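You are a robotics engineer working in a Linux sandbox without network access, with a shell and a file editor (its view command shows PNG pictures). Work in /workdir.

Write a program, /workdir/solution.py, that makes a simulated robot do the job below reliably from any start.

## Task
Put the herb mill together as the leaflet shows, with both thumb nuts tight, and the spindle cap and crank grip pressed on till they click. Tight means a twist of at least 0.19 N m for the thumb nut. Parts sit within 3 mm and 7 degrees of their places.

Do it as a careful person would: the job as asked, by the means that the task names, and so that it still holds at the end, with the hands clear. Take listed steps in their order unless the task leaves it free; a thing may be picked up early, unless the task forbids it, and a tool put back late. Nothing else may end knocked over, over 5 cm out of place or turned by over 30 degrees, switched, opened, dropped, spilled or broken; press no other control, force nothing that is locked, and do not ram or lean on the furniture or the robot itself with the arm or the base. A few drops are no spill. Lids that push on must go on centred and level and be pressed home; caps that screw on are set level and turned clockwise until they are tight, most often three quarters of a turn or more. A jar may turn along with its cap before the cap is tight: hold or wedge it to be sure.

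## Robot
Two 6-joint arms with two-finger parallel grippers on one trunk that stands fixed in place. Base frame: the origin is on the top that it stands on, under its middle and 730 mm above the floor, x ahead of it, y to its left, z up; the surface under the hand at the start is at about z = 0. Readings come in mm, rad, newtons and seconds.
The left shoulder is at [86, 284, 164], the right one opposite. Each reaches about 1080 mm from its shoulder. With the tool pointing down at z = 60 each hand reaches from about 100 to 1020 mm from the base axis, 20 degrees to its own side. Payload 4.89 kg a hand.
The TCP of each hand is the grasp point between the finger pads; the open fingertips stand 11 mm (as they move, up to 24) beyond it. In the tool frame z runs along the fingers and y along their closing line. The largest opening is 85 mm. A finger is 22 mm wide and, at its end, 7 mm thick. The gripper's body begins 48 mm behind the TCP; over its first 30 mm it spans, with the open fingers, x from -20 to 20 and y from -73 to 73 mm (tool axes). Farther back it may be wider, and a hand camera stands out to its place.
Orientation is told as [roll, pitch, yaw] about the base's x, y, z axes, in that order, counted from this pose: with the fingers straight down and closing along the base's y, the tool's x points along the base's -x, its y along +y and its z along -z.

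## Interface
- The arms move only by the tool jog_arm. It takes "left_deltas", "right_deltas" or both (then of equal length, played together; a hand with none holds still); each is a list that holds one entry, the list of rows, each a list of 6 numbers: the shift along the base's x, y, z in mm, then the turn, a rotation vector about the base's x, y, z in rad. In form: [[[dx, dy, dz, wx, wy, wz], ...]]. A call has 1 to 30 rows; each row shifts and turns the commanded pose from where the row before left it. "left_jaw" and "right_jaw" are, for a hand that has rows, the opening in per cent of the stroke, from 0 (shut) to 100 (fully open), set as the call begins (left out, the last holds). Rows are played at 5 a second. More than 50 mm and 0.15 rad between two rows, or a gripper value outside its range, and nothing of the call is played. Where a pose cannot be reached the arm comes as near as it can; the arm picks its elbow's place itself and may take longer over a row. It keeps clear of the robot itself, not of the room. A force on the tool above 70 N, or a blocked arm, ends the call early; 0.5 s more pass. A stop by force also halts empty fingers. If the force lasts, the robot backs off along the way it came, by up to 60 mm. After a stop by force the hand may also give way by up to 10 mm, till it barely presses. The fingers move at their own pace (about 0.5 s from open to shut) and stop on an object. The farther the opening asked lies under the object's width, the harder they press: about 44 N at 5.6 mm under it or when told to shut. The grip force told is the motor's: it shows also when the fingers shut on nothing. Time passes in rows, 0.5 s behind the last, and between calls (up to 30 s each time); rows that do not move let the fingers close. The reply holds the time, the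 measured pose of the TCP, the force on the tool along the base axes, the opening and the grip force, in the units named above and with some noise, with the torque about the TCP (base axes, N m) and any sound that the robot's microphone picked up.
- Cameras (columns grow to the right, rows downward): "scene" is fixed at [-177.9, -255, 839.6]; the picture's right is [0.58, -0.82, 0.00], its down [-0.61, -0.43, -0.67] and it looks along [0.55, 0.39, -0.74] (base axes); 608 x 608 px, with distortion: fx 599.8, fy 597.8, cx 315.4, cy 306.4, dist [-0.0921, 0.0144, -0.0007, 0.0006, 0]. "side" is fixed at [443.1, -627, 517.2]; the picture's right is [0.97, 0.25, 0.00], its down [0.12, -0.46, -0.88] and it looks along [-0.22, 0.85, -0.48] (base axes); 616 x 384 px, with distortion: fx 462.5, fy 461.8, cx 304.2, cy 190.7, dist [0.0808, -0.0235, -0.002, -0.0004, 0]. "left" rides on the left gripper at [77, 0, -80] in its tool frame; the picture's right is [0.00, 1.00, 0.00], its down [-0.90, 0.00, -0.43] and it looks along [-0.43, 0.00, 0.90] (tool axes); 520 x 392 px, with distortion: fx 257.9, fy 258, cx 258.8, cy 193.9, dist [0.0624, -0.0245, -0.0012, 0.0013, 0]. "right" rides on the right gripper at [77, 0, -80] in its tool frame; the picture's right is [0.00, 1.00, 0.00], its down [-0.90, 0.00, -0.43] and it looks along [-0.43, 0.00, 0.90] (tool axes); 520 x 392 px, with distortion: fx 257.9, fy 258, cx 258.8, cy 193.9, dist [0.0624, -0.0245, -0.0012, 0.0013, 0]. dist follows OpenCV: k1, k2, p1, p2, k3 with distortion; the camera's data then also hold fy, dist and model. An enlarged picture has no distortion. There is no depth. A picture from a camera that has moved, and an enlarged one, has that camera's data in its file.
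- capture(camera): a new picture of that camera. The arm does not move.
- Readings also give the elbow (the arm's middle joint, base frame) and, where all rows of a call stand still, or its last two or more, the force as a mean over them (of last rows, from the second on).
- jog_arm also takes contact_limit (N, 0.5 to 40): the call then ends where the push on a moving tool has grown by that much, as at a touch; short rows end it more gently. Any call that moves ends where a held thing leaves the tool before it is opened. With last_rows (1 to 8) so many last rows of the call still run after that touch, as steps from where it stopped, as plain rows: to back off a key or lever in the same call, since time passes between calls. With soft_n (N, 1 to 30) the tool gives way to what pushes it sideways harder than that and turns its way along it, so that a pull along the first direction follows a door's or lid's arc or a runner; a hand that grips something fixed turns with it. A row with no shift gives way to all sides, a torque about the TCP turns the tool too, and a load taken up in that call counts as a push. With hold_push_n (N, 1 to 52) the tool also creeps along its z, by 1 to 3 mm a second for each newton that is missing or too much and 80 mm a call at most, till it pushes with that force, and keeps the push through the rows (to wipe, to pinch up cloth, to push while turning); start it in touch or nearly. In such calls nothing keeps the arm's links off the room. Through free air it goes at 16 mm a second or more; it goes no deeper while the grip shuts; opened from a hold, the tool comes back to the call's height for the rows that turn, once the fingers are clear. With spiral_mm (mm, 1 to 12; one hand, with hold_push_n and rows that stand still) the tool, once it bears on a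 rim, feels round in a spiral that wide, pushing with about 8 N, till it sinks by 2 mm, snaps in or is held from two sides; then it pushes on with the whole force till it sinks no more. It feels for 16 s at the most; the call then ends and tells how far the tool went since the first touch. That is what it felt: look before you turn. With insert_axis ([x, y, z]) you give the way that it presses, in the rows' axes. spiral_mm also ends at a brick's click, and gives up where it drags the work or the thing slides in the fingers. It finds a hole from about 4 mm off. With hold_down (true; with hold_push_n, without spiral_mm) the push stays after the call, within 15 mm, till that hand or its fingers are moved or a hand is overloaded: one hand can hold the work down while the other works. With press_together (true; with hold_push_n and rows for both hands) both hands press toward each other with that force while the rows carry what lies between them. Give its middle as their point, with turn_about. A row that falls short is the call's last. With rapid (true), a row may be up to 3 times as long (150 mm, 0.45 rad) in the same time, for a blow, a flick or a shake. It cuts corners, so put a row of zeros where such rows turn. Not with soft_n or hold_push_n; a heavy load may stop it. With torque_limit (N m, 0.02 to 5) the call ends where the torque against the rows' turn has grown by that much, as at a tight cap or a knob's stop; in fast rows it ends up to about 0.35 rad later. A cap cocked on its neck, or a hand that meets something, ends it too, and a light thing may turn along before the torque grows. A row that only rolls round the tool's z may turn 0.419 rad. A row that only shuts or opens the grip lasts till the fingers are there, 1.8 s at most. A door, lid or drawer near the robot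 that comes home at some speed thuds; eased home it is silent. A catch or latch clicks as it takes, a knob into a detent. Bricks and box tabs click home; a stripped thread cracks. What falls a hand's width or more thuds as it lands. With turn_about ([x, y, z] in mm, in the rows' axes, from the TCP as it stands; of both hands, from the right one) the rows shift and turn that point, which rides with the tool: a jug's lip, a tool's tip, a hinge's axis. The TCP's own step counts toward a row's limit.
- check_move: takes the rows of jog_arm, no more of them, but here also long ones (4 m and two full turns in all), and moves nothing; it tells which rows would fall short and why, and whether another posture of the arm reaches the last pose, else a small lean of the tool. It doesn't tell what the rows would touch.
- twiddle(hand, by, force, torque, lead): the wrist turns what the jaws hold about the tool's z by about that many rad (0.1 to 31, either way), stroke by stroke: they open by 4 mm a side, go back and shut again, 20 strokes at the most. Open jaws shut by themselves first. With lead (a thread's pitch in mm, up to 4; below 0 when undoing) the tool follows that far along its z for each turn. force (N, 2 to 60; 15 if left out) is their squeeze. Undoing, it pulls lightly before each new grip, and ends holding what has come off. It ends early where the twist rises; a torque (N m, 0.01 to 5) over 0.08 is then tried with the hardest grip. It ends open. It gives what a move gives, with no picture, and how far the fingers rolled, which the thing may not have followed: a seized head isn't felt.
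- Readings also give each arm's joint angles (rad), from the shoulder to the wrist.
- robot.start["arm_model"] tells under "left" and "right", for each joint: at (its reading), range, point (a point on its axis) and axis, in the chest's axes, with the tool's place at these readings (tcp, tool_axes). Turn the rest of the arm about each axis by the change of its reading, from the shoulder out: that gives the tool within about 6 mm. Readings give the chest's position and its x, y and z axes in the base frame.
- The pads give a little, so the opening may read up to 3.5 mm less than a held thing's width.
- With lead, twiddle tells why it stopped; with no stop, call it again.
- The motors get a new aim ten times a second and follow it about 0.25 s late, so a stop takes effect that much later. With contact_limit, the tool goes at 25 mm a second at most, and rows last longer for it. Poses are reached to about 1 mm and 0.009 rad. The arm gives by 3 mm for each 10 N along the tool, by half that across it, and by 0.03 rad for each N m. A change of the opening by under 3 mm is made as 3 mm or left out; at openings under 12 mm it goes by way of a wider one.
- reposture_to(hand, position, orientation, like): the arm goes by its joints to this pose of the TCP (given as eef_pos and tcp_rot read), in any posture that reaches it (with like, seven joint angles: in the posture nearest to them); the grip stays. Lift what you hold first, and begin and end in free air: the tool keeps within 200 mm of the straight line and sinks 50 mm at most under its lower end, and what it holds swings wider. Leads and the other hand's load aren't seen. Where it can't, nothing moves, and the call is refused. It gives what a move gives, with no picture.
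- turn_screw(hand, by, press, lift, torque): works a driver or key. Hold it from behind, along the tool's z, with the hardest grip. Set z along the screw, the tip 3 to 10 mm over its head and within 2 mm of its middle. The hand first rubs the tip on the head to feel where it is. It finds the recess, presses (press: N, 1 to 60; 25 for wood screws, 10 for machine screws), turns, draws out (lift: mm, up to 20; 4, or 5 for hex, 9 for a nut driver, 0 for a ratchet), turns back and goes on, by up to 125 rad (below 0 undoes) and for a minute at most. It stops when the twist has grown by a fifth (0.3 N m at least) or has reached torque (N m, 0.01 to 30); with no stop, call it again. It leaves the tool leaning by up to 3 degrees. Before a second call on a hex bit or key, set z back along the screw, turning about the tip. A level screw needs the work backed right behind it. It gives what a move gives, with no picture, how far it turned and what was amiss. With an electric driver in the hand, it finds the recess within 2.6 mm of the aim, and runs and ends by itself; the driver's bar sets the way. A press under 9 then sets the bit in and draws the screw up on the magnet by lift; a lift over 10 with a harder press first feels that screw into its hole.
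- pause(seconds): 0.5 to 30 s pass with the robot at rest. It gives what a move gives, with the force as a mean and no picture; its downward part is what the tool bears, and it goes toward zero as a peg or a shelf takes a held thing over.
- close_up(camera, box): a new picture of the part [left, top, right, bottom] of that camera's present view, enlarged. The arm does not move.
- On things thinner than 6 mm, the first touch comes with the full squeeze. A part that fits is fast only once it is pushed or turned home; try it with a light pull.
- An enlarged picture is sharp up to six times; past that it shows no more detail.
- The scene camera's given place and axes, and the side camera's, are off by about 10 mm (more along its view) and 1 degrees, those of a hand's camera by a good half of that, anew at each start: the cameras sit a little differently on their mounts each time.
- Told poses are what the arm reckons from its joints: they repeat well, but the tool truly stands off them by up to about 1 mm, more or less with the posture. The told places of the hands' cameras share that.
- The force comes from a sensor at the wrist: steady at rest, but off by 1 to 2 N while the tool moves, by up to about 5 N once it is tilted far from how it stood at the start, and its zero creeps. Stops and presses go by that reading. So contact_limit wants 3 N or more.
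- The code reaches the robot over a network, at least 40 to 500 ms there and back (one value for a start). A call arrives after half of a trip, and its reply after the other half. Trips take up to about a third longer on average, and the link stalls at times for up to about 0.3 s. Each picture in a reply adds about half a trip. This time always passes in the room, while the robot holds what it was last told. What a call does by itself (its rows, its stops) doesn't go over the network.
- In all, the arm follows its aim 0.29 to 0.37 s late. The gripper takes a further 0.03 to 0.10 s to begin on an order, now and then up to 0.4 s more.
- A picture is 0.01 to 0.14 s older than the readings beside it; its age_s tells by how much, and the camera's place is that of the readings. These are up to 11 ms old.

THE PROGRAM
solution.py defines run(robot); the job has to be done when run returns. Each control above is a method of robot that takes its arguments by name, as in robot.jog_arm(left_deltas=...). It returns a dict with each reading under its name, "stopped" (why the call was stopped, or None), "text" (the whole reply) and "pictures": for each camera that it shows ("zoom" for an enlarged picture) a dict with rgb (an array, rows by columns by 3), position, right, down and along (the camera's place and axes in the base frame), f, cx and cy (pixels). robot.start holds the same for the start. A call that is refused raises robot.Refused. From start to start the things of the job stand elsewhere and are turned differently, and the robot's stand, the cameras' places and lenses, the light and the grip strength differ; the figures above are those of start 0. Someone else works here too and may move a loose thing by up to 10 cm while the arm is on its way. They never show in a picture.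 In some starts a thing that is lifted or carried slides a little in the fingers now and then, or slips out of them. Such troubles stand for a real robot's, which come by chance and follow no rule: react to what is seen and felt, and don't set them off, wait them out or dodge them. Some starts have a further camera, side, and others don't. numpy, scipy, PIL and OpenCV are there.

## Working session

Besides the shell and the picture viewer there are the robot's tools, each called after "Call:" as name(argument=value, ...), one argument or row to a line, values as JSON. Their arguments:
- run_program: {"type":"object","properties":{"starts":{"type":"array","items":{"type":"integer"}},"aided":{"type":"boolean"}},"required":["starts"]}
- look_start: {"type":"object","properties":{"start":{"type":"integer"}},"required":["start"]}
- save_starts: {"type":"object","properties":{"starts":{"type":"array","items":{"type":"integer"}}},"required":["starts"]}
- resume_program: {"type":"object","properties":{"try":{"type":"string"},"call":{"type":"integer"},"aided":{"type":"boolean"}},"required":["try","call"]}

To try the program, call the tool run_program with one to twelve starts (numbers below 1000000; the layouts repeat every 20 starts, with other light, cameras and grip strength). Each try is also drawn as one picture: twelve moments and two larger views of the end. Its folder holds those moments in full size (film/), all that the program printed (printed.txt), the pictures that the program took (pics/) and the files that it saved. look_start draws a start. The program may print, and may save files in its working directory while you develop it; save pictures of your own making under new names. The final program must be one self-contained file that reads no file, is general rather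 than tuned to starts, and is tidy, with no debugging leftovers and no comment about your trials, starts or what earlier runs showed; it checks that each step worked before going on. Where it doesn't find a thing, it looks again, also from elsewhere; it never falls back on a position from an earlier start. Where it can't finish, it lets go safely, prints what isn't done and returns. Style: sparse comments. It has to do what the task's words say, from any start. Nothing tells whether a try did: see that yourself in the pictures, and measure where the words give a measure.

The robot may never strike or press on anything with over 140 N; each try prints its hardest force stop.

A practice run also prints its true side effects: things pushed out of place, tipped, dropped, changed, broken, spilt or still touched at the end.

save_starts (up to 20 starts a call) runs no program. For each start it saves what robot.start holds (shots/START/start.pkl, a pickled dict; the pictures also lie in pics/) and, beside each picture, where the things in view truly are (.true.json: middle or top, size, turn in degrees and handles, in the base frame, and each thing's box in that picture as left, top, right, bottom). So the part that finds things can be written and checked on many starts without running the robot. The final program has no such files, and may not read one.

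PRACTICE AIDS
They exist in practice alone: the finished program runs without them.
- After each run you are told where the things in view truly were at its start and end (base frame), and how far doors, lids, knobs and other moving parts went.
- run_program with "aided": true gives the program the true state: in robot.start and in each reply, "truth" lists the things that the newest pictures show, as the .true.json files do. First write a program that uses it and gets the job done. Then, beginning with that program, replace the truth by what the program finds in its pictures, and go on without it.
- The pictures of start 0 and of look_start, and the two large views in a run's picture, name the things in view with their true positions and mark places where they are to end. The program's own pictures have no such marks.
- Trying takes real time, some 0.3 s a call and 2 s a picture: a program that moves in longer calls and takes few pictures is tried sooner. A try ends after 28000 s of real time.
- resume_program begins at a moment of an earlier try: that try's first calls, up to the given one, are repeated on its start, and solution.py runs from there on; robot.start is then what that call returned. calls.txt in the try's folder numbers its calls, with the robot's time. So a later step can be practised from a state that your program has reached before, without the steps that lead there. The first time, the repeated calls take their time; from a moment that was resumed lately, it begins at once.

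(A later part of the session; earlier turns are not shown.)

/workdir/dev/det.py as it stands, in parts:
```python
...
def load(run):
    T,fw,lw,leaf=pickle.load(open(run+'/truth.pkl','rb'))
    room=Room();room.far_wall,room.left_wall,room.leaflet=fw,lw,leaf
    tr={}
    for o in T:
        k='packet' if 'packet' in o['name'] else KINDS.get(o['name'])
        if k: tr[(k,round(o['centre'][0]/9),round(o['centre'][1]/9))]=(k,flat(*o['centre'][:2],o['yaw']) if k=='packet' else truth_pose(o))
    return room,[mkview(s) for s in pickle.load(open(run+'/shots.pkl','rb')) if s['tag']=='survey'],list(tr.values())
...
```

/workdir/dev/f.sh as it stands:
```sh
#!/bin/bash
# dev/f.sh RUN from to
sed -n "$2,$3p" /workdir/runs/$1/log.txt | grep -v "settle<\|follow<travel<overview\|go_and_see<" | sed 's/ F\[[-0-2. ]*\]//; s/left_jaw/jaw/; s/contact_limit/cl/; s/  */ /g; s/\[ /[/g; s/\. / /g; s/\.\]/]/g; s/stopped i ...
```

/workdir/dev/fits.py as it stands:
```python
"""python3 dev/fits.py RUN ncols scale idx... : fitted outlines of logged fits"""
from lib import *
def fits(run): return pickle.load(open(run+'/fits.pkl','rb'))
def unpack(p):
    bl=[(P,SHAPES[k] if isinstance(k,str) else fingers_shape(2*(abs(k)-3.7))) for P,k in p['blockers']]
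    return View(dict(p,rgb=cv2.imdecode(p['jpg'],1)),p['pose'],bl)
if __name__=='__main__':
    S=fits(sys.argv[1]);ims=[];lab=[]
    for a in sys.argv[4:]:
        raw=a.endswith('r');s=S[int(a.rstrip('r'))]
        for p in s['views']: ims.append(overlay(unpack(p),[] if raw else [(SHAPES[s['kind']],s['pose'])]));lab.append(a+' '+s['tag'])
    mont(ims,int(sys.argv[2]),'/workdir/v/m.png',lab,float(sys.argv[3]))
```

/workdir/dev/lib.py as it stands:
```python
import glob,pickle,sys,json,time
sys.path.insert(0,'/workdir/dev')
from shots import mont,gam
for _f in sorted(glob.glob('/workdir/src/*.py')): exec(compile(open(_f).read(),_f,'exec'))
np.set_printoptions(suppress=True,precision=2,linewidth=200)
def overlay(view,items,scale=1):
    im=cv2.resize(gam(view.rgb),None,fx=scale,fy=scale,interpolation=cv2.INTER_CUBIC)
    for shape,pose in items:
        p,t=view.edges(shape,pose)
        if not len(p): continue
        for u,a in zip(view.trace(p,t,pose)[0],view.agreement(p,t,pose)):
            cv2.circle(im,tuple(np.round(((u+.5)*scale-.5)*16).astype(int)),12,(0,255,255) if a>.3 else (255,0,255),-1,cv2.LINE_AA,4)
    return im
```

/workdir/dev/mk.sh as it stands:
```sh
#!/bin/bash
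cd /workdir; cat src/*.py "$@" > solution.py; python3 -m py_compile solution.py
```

View /workdir/runs/053_start142/film.png

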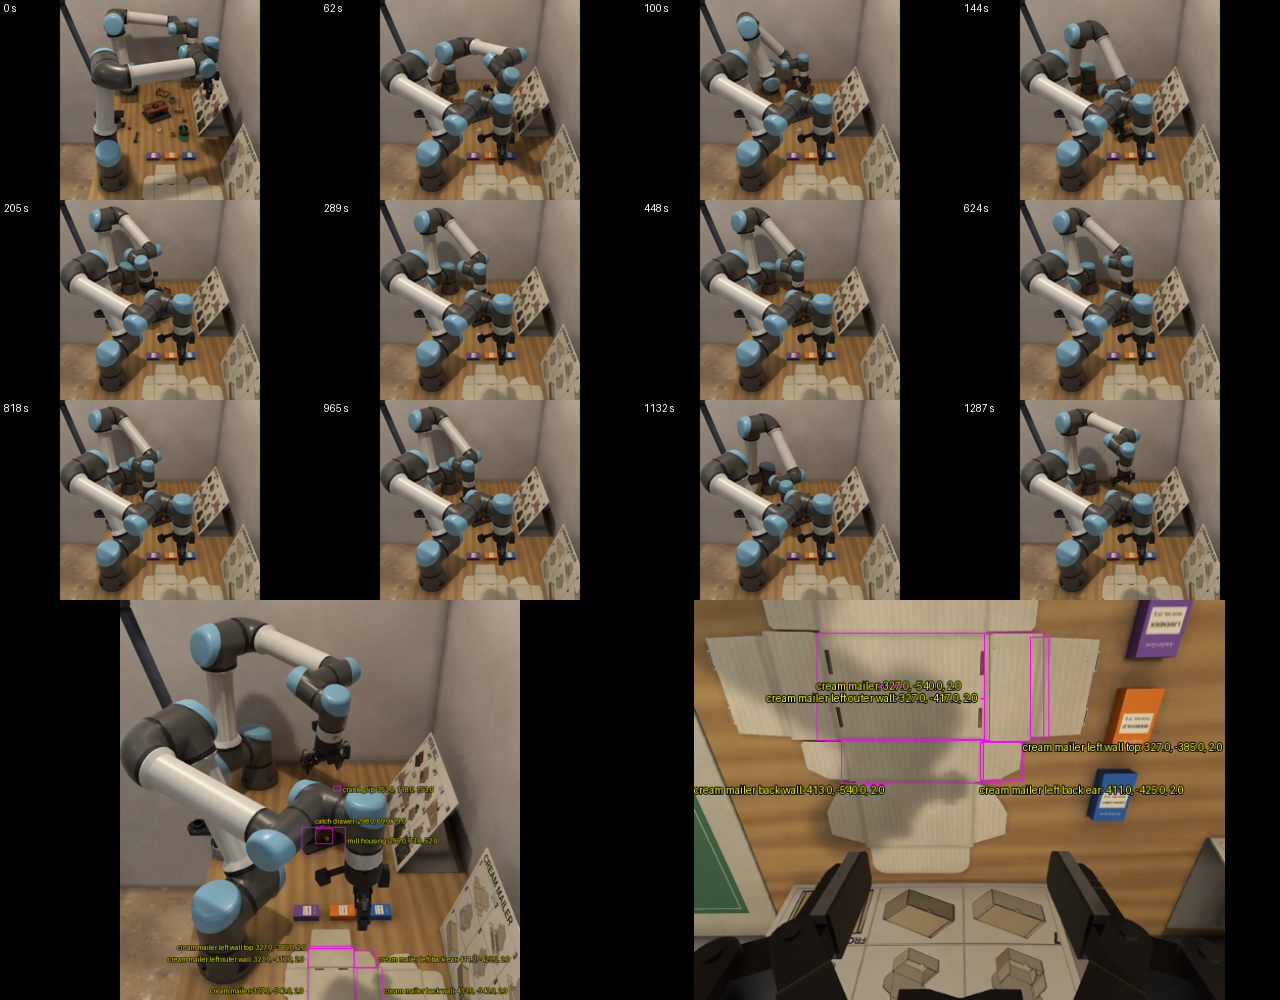

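```bash
cd /workdir && n=$(grep "measure_mill.*housing" runs/053_start142/log.txt | tail -1 | sed 's/ *fit\([0-9]*\).*/\1/'); python3 dev/fits.py runs/053_start142 1 1 ${n}r && cp v/m.png v/a.png && python3 dev/fits.py runs/053_start146 2 0.5 57 58r 67 68r && python3 -c "
import cv2,numpy as np
a=cv2.imread('v/a.png');b=cv2.imread('v/m.png');h=min(len(a),len(b));cv2.imwrite('v/m.png',np.hstack([a[:h],b[:h]]))"; n=$(grep -n "== pinch_on" runs/053_start154/log.txt | head -1 | cut -d: -f1); dev/f.sh 053_start154 $n 100000 130 | grep "^==\|->\|is_seated\|!!\|snap" | head -40
```

```text
== pinch_on grip
== slip_on grip
== is_seated grip
 fit169 measure_mill<is_seated housing q0.79 d[0 0 0 0 0 0.1] at [365.6 100.2 0 ] yaw 34.8
 fit170 measure_mill<is_seated crank q0.75 d[0 0.2 0 0 0 -0.6] at [365.5 101.2 136.8] yaw 34.3
 fit171 is_seated<check_on_mill grip q0.54 d[-0.4 0.3 0.7 -0.6 0 -0 ] at [424 141.6 138.9] yaw 34.8
 fit172 is_seated<check_on_mill grip q0.40 d[-0.4 0.6 -29.8 0.4 0.5 0 ] at [423.8 141.9 137.4] yaw 34.8
 -> True
== pinch grip
#711 t1092 pinch<pinch_on<fit l [428.1 127.7 153.9] [-90 0 -166] w35.9 g29 F[3 -3 -0] jaw=0 heard: snap
== is_seated grip
 fit173 measure_mill<is_seated housing q0.82 d[0.5 -0.2 0 0 0 -0.1] at [366.1 100.2 0 ] yaw 34.6
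 fit174 measure_mill<is_seated crank q0.70 d[-0.5 -0.3 -0 -0 -0 0.5] at [365.8 100.7 136.8] yaw 34.7
 fit175 is_seated<fit grip q0.59 d[-0.4 -0.8 -1.3 -0.9 0 -0 ] at [424.7 140.8 136.9] yaw 34.6
 fit176 is_seated<fit grip q0.58 d[-0 -0.6 -29 0.3 1.3 -0 ] at [424.9 141 138.2] yaw 34.6
 -> True
== press_on cap
#745 t1130 press_on<fit<run l [366.8 101.4 175.5] [-1 0 -130] w20.0 g29 F[-3 -0 10] hold_push_n=12 heard: snap
== is_seated cap
 fit184 measure_mill<is_seated housing q0.78 d[0.1 0.1 0 0 0 0.1] at [366.1 100.4 0 ] yaw 34.7
 fit185 measure_mill<is_seated crank q0.77 d[-0.7 0.1 -0.1 -0 -0 0.2] at [365.1 100.6 136.8] yaw 35.0
 fit186 is_seated<fit cap q0.91 d[-0.8 -0.1 -0.2 -0.6 -0.2 -0 ] at [366.3 101.1 148 ] yaw 34.7
 fit187 is_seated<fit cap q0.90 d[-0.8 -0.1 -29.1 -0.9 -0.4 -0 ] at [366.4 101 148.1] yaw 34.7
 -> True
== point_crank 
== stand_clear 
```

View /workdir/v/m.png

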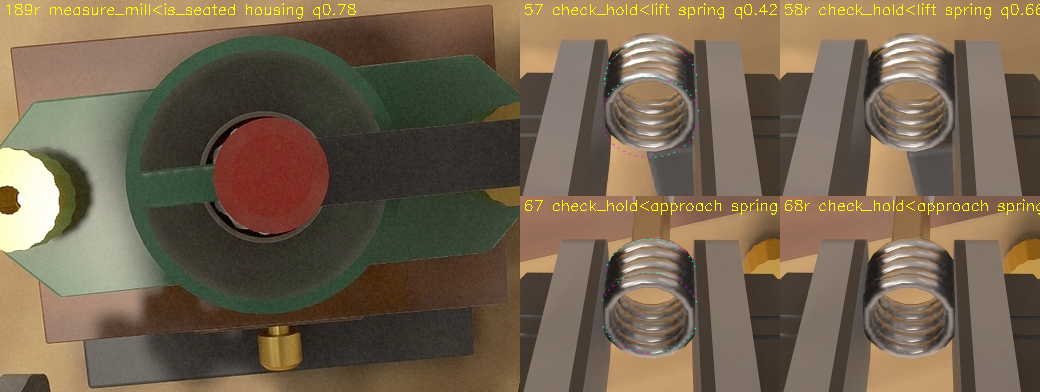

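```bash
cd /workdir && n=$(grep -n "== slip_on crank" runs/053_start154/log.txt | head -1 | cut -d: -f1); dev/f.sh 053_start154 $n $((n+75)) 150 | grep -v "check_mill<\|follow<\|housing q\|rise<" | head -40
```

```text
== slip_on crank
 fit143 inspect<see crank q0.78 d[-0.2 -0.1 0 0 0 0 ] at [138.9 -32 0 ] yaw 131.9
 fit144 take<lift crank q0.81 d[-0 -0.5 0 0 0 0.3] at [139.3 -31.7 0 ] yaw 132.1
#622 t980 take<lift<fetch l [137.9 -32.9 26.6] [0 0 132] w37.2 g0 cl=7 
#626 t985 set_opening<take<lift l [138.9 -32.8 26.7] [0 0 132] w22.1 g28 jaw=0 
 fit145 check_hold<lift crank q0.83 d[0.9 -0 -0.2 -0 0 -0.1] at [137.8 -31.5 39.2] yaw 131.7
 fit146 check_hold<lift crank q0.84 d[1.1 -0 7.2 0 -0.4 -0.2] at [137.6 -31.4 38.6] yaw 131.7
 fit147 check_hold<approach crank q0.78 d[-0 -0 -0 -0 0 -0] at [363.9 100.3 164.5] yaw 34.7
 fit148 check_hold<approach crank q0.78 d[0.1 -0.1 7.7 0 -0.1 -0 ] at [364 100.4 164.2] yaw 34.7
#637 t1003 lower<slip_on<fit l [363.8 99.6 163.1] [0 0 35] w22.1 g29 cl=4 
#638 t1005 set_opening<let_go<slip_on l [363.8 99.6 163 ] [0 0 35] w33.5 g0 jaw=40.1 
== is_seated crank
 fit151 measure_mill<is_seated spindle q0.96 d[0 0 -0.1 -0.2 0.7 0.4] at [365.5 100.3 47.9] yaw 35.2
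 fit152 is_seated<fit crank q0.74 d[-1.5 -0.2 3.4 -0.3 6.8 0.3] at [365.2 100.3 139.6] yaw 35.0
 fit153 is_seated<fit crank q0.64 d[-0.2 -0.2 -27.6 -0.7 1.4 0.2] at [366.2 101.1 137.6] yaw 34.9
 -> False
== is_seated crank
 fit155 measure_mill<is_seated spindle q0.97 d[0 0 -0 -0.2 0.7 -0.3] at [365.4 100.2 48 ] yaw 34.9
 fit156 is_seated<fit crank q0.76 d[-1.2 0.4 1.9 -0.2 5.7 0.1] at [365.1 100.8 138.1] yaw 34.7
 fit157 is_seated<fit crank q0.66 d[-0.5 0.1 -28.8 -0.5 0.7 0.2] at [365.8 101 136.4] yaw 34.8
 -> True
== slip_on crank
== is_seated crank
 fit159 measure_mill<is_seated spindle q0.93 d[0 0 -0 -0.3 0.7 -0.2] at [365.6 100.1 48 ] yaw 34.7
 fit160 is_seated<fit crank q0.76 d[-1 0.2 0.6 -0.3 5 0.2] at [365.6 100.9 136.8] yaw 34.8
 fit161 is_seated<fit crank q0.71 d[-0.5 0.1 -30.3 -0.5 0.9 0.2] at [366 101.1 134.9] yaw 34.8
 -> True
== pinch_on grip
== slip_on grip
 fit162 inspect<see grip q0.86 d[-0.2 -0.2 0 0 0 0 ] at [217.8 -71 0 ] yaw 0.0
 fit163 take<lift grip q0.55 d[0.2 0.3 0 0 0 0 ] at [217.9 -70.6 0 ] yaw 0.0
#677 t1040 take<lift<fetch l [218.3 -70.9 33.4] [-0 0 30] w42.1 g0 cl=7 
#679 t1043 set_opening<take<lift l [218.3 -70.8 33.5] [-0 0 30] w25.5 g29 jaw=0 
 fit164 check_hold<lift grip q0.53 d[0.2 0.2 -0.1 -0 0 -0 ] at [217.6 -70.7 40.1] yaw -0.0
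 fit165 check_hold<lift grip q0.55 d[-0.1 0 8 -0.2 0.4 -0 ] at [217.4 -70.9 40.2] yaw -0.0
 fit166 check_hold<approach grip q0.56 d[-0.2 -0.1 0.2 -0 0 -0 ] at [424.4 142.3 161.3] yaw 4.4
 fit167 check_hold<approach grip q0.56 d[-0.2 -0.1 8.1 -0.2 0.3 -0 ] at [424.4 142.3 161.1] yaw 4.4
```

```bash
cd /workdir && grep -n "SPINDLE_SHOULDER\b" src/b_shapes.py | head -2; for r in $(ls -d runs/03[5-9]* runs/04[01]* | tail -14); do c=$(grep "TRUTH crank" $r/log.txt 2>/dev/null | tail -1 | cut -c12-); g=$(grep "TRUTH grip" $r/log.txt 2>/dev/null| tail -1| cut -c12-); echo "${r:5} $c | $g"; done
```

```text
110:SPINDLE_LENGTH, SPINDLE_SHOULDER, SPINDLE_IN_STAND = 109.0, 88.2, 4.0
166:    shape = Shape(3.0).lathe([(4, 0), (4, SPINDLE_SHOULDER)]).circle(4, SPINDLE_SHOULDER).circle(4, 0.5)
035_start73  | 
036_start73  | 
037_start16  crank [100.0, 61.0, 10.0] yaw 118.0 tilt 0 z [0.0, 19.0] |  grip [395.0, -117.0, 16.0] yaw 121.0 tilt 0 z [0.0, 31.0]
038_start16  crank [100.0, 61.0, 10.0] yaw 118.0 tilt 0 z [0.0, 19.0] |  grip [381.0, -100.0, 16.0] yaw 121.0 tilt 0 z [0.0, 31.0]
039_start16  crank [100.0, 61.0, 10.0] yaw 118.0 tilt 0 z [0.0, 19.0] |  grip [395.0, -117.0, 16.0] yaw 121.0 tilt 0 z [0.0, 31.0]
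040_start16  crank [100.0, 61.0, 10.0] yaw 118.0 tilt 0 z [0.0, 19.0] |  grip [351.0, -101.0, 13.0] yaw 59.0 tilt 90 z [-3.0, 29.0]
041_start16  crank [100.0, 61.0, 10.0] yaw 118.0 tilt 0 z [0.0, 19.0] |  grip [395.0, -117.0, 16.0] yaw 121.0 tilt 0 z [0.0, 31.0]
```

```bash
cd /workdir && for f in runs/0[123]*/log.txt; do c=$(grep "TRUTH crank.*, 14[0-9].0\]" $f 2>/dev/null | tail -1 | cut -c12-); g=$(grep "TRUTH grip.*, 15[0-9].0\]" $f 2>/dev/null| tail -1| cut -c12-); [ -n "$c" ] && echo "${f:5:12} $c | $g"; done | tail -12 | sed 's/\.0//g'; python3 - <<'E'
import json,glob
d=json.load(open(glob.glob('/workdir/start0/pics/000_scene*.true.json')[0])) if glob.glob('/workdir/start0/pics/000_scene*.true.json') else json.load(open(glob.glob('/workdir/shots/0/pics/*scene*.true.json')[0]))
for o in (d if isinstance(d,list) else d.get('things',[])):
    if 'crank' in o['name']: print(o)
E
```

```text
031_start53/  crank [230, 5, 144] yaw 157 tilt 3 z [132, 155] |  grip [198, 18, 157] yaw -136 tilt 1 z [141, 172]
031_start56/  crank [400, 125, 143] yaw -89 tilt 5 z [129, 156] |  grip [400, 91, 156] yaw 123 tilt 1 z [140, 172]
032_start24/  crank [329, 224, 141] yaw 95 tilt 13 z [121, 160] |  grip [326, 259, 154] yaw -103 tilt 3 z [138, 171]
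032_start25/  crank [390, 68, 144] yaw -90 tilt 2 z [133, 156] |  grip [390, 32, 157] yaw -143 tilt 1 z [142, 173]
032_start26/  crank [353, 145, 146] yaw -94 tilt 0 z [136, 155] |  grip [350, 109, 157] yaw 104 tilt 0 z [141, 172]
032_start27/  crank [348, 51, 143] yaw -96 tilt 4 z [131, 156] |  grip [344, 15, 153] yaw 133 tilt 4 z [136, 170]
032_start28/  crank [427, -1, 143] yaw -64 tilt 4 z [130, 156] |  grip [426, -38, 158] yaw 157 tilt 9 z [140, 176]
032_start30/  crank [353, 135, 144] yaw 82 tilt 8 z [128, 160] |  grip [359, 171, 153] yaw 140 tilt 3 z [137, 169]
032_start31/  crank [385, 111, 146] yaw -18 tilt 1 z [136, 156] |  grip [419, 99, 157] yaw 128 tilt 1 z [141, 173]
032_start42/  crank [320, 100, 145] yaw 28 tilt 1 z [136, 155] |  grip [352, 116, 156] yaw -58 tilt 1 z [141, 172]
032_start58/  crank [219, 274, 146] yaw 25 tilt 1 z [136, 155] |  grip [251, 289, 157] yaw -39 tilt 1 z [141, 173]
032_start73/  crank [226, 5, 143] yaw 153 tilt 5 z [129, 156] |  grip [197, 20, 157] yaw -126 tilt 1 z [141, 173]
{'name': 'crank', 'centre': [254.0, -58.0, 10.0], 'size': [90.0, 22.0, 19.0], 'yaw': -81.0, 'tilt': 0, 'foot_top_z': [0.0, 19.0], 'box': [344, 444, 399, 477]}
{'name': 'crank grip', 'centre': [243.0, -139.0, 16.0], 'size': [26.0, 26.0, 31.0], 'yaw': 57.0, 'tilt': 0, 'foot_top_z': [0.0, 31.0], 'box': [405, 479, 423, 500]}
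```

```bash
cd /workdir && n=$(grep -n "drawer did not go" runs/051_start158/log.txt | head -1 | cut -d: -f1); dev/f.sh 051_start158 $((n-26)) $((n-4)) 150 | grep -v "check_mill<\|follow<\|housing q\|rise<"; echo; n=$(grep -n "drawer is no longer" runs/053_start151/log.txt | head -1 | cut -d: -f1); dev/f.sh 053_start151 $((n-22)) $((n+14)) 150 | grep -v "check_mill<\|follow<\|housing q\|rise<"
```

```text
 fit61 inspect<see drawer q0.79 d[-0.7 1.7 0 0 0 -0.2] at [321.1 412.1 0 ] yaw -45.2
 fit62 take<lift drawer q0.82 d[0.4 -1.1 0 0 0 -0.3] at [320.6 411 0 ] yaw -45.5
#198 t359 take<lift<fetch l [335.4 425.9 30.2] [0 -0 -135] w71.2 g0 cl=7 
#199 t360 set_opening<take<lift l [335.4 425.8 30.4] [0 -0 -135] w55.9 g32 jaw=0 
 fit63 check_hold<lift drawer q0.70 d[-0.1 -2.2 -0.2 0 0 -0 ] at [319.1 410.2 39.1] yaw -45.2
 fit64 check_hold<lift drawer q0.69 d[0.1 -2.6 7.5 -0.3 -0 -0 ] at [319 409.8 38.8] yaw -45.2
 fit65 check_hold<approach drawer q0.77 d[0.1 -0.2 -0.4 0 0 -0 ] at [286.6 90.7 31.7] yaw 28.1
 fit66 check_hold<approach drawer q0.80 d[0.1 0.5 7.8 0.6 0 -0 ] at [286.3 91.3 31.9] yaw 28.1
#209 t376 slide_in<fit<run l [258.6 144.9 44.7] [0 -0 -62] w55.9 g32 F[-0 1 4] cl=5  TOUCH
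#210 t378 slide_in<fit<run l [272.5 118.7 43.6] [0 0 -62] w55.9 g31 F[0 1 3] 
== set_down 
#214 t388 set_down<slide_in<fit l [148.1 -100.4 35.6] [0 0 0] w55.9 g32 cl=4  TOUCH
#215 t389 set_opening<let_go<set_down l [148.1 -100.4 35.6] [0 0 0] w68.1 g0 jaw=79.9 

#110 t188 set_down<check_hold<lift l [252.5 297 31.5] [-0 -29 135] w56.0 g23 F[3 -2 3] cl=4 head pan, tilt: [0.3, 1.031]
#111 t189 set_opening<let_go<set_down l [252.1 297.1 31.2] [0 -29 135] w68.4 g0 jaw=80 head pan, tilt: [0.3, 1.031]
!! bring_out: the drawer has shifted in the fingers
!! clear_site: the drawer has shifted in the fingers
== clear_site 
== choose_site 
 -> [0 0 0 0 0 0]
 fit41 inspect<see drawer q0.89 d[0.8 -0.2 0 0 0 0.4] at [199.4 349.3 0 ] yaw -134.6
== bring_out drawer
 fit42 take<lift drawer q0.15 d[-3.6 -1.3 0 0 0 -0.9] at [201 352.7 0 ] yaw -135.6
!! bring_out: the drawer is no longer where it was
!! clear_site: the drawer is no longer where it was
== clear_site 
#132 t219 overview<search<find l [223.3 326.8 186.6] [0 25 -45] w85.2 g0 head pan, tilt: [0.3, 1.031]
 candidates drawer fit43 0.89@167,306,t0 0.35@82,337,t0 0.31@320,524,t0 0.27@68,261,t0
 fit44 inspect<see drawer q0.83 d[-0.3 -0.3 0 0 0 -0 ] at [167.3 306.8 0 ] yaw -135.5
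```

```bash
cd /workdir
dev/mk.sh dev/log.py
```

```text
(no output)
```

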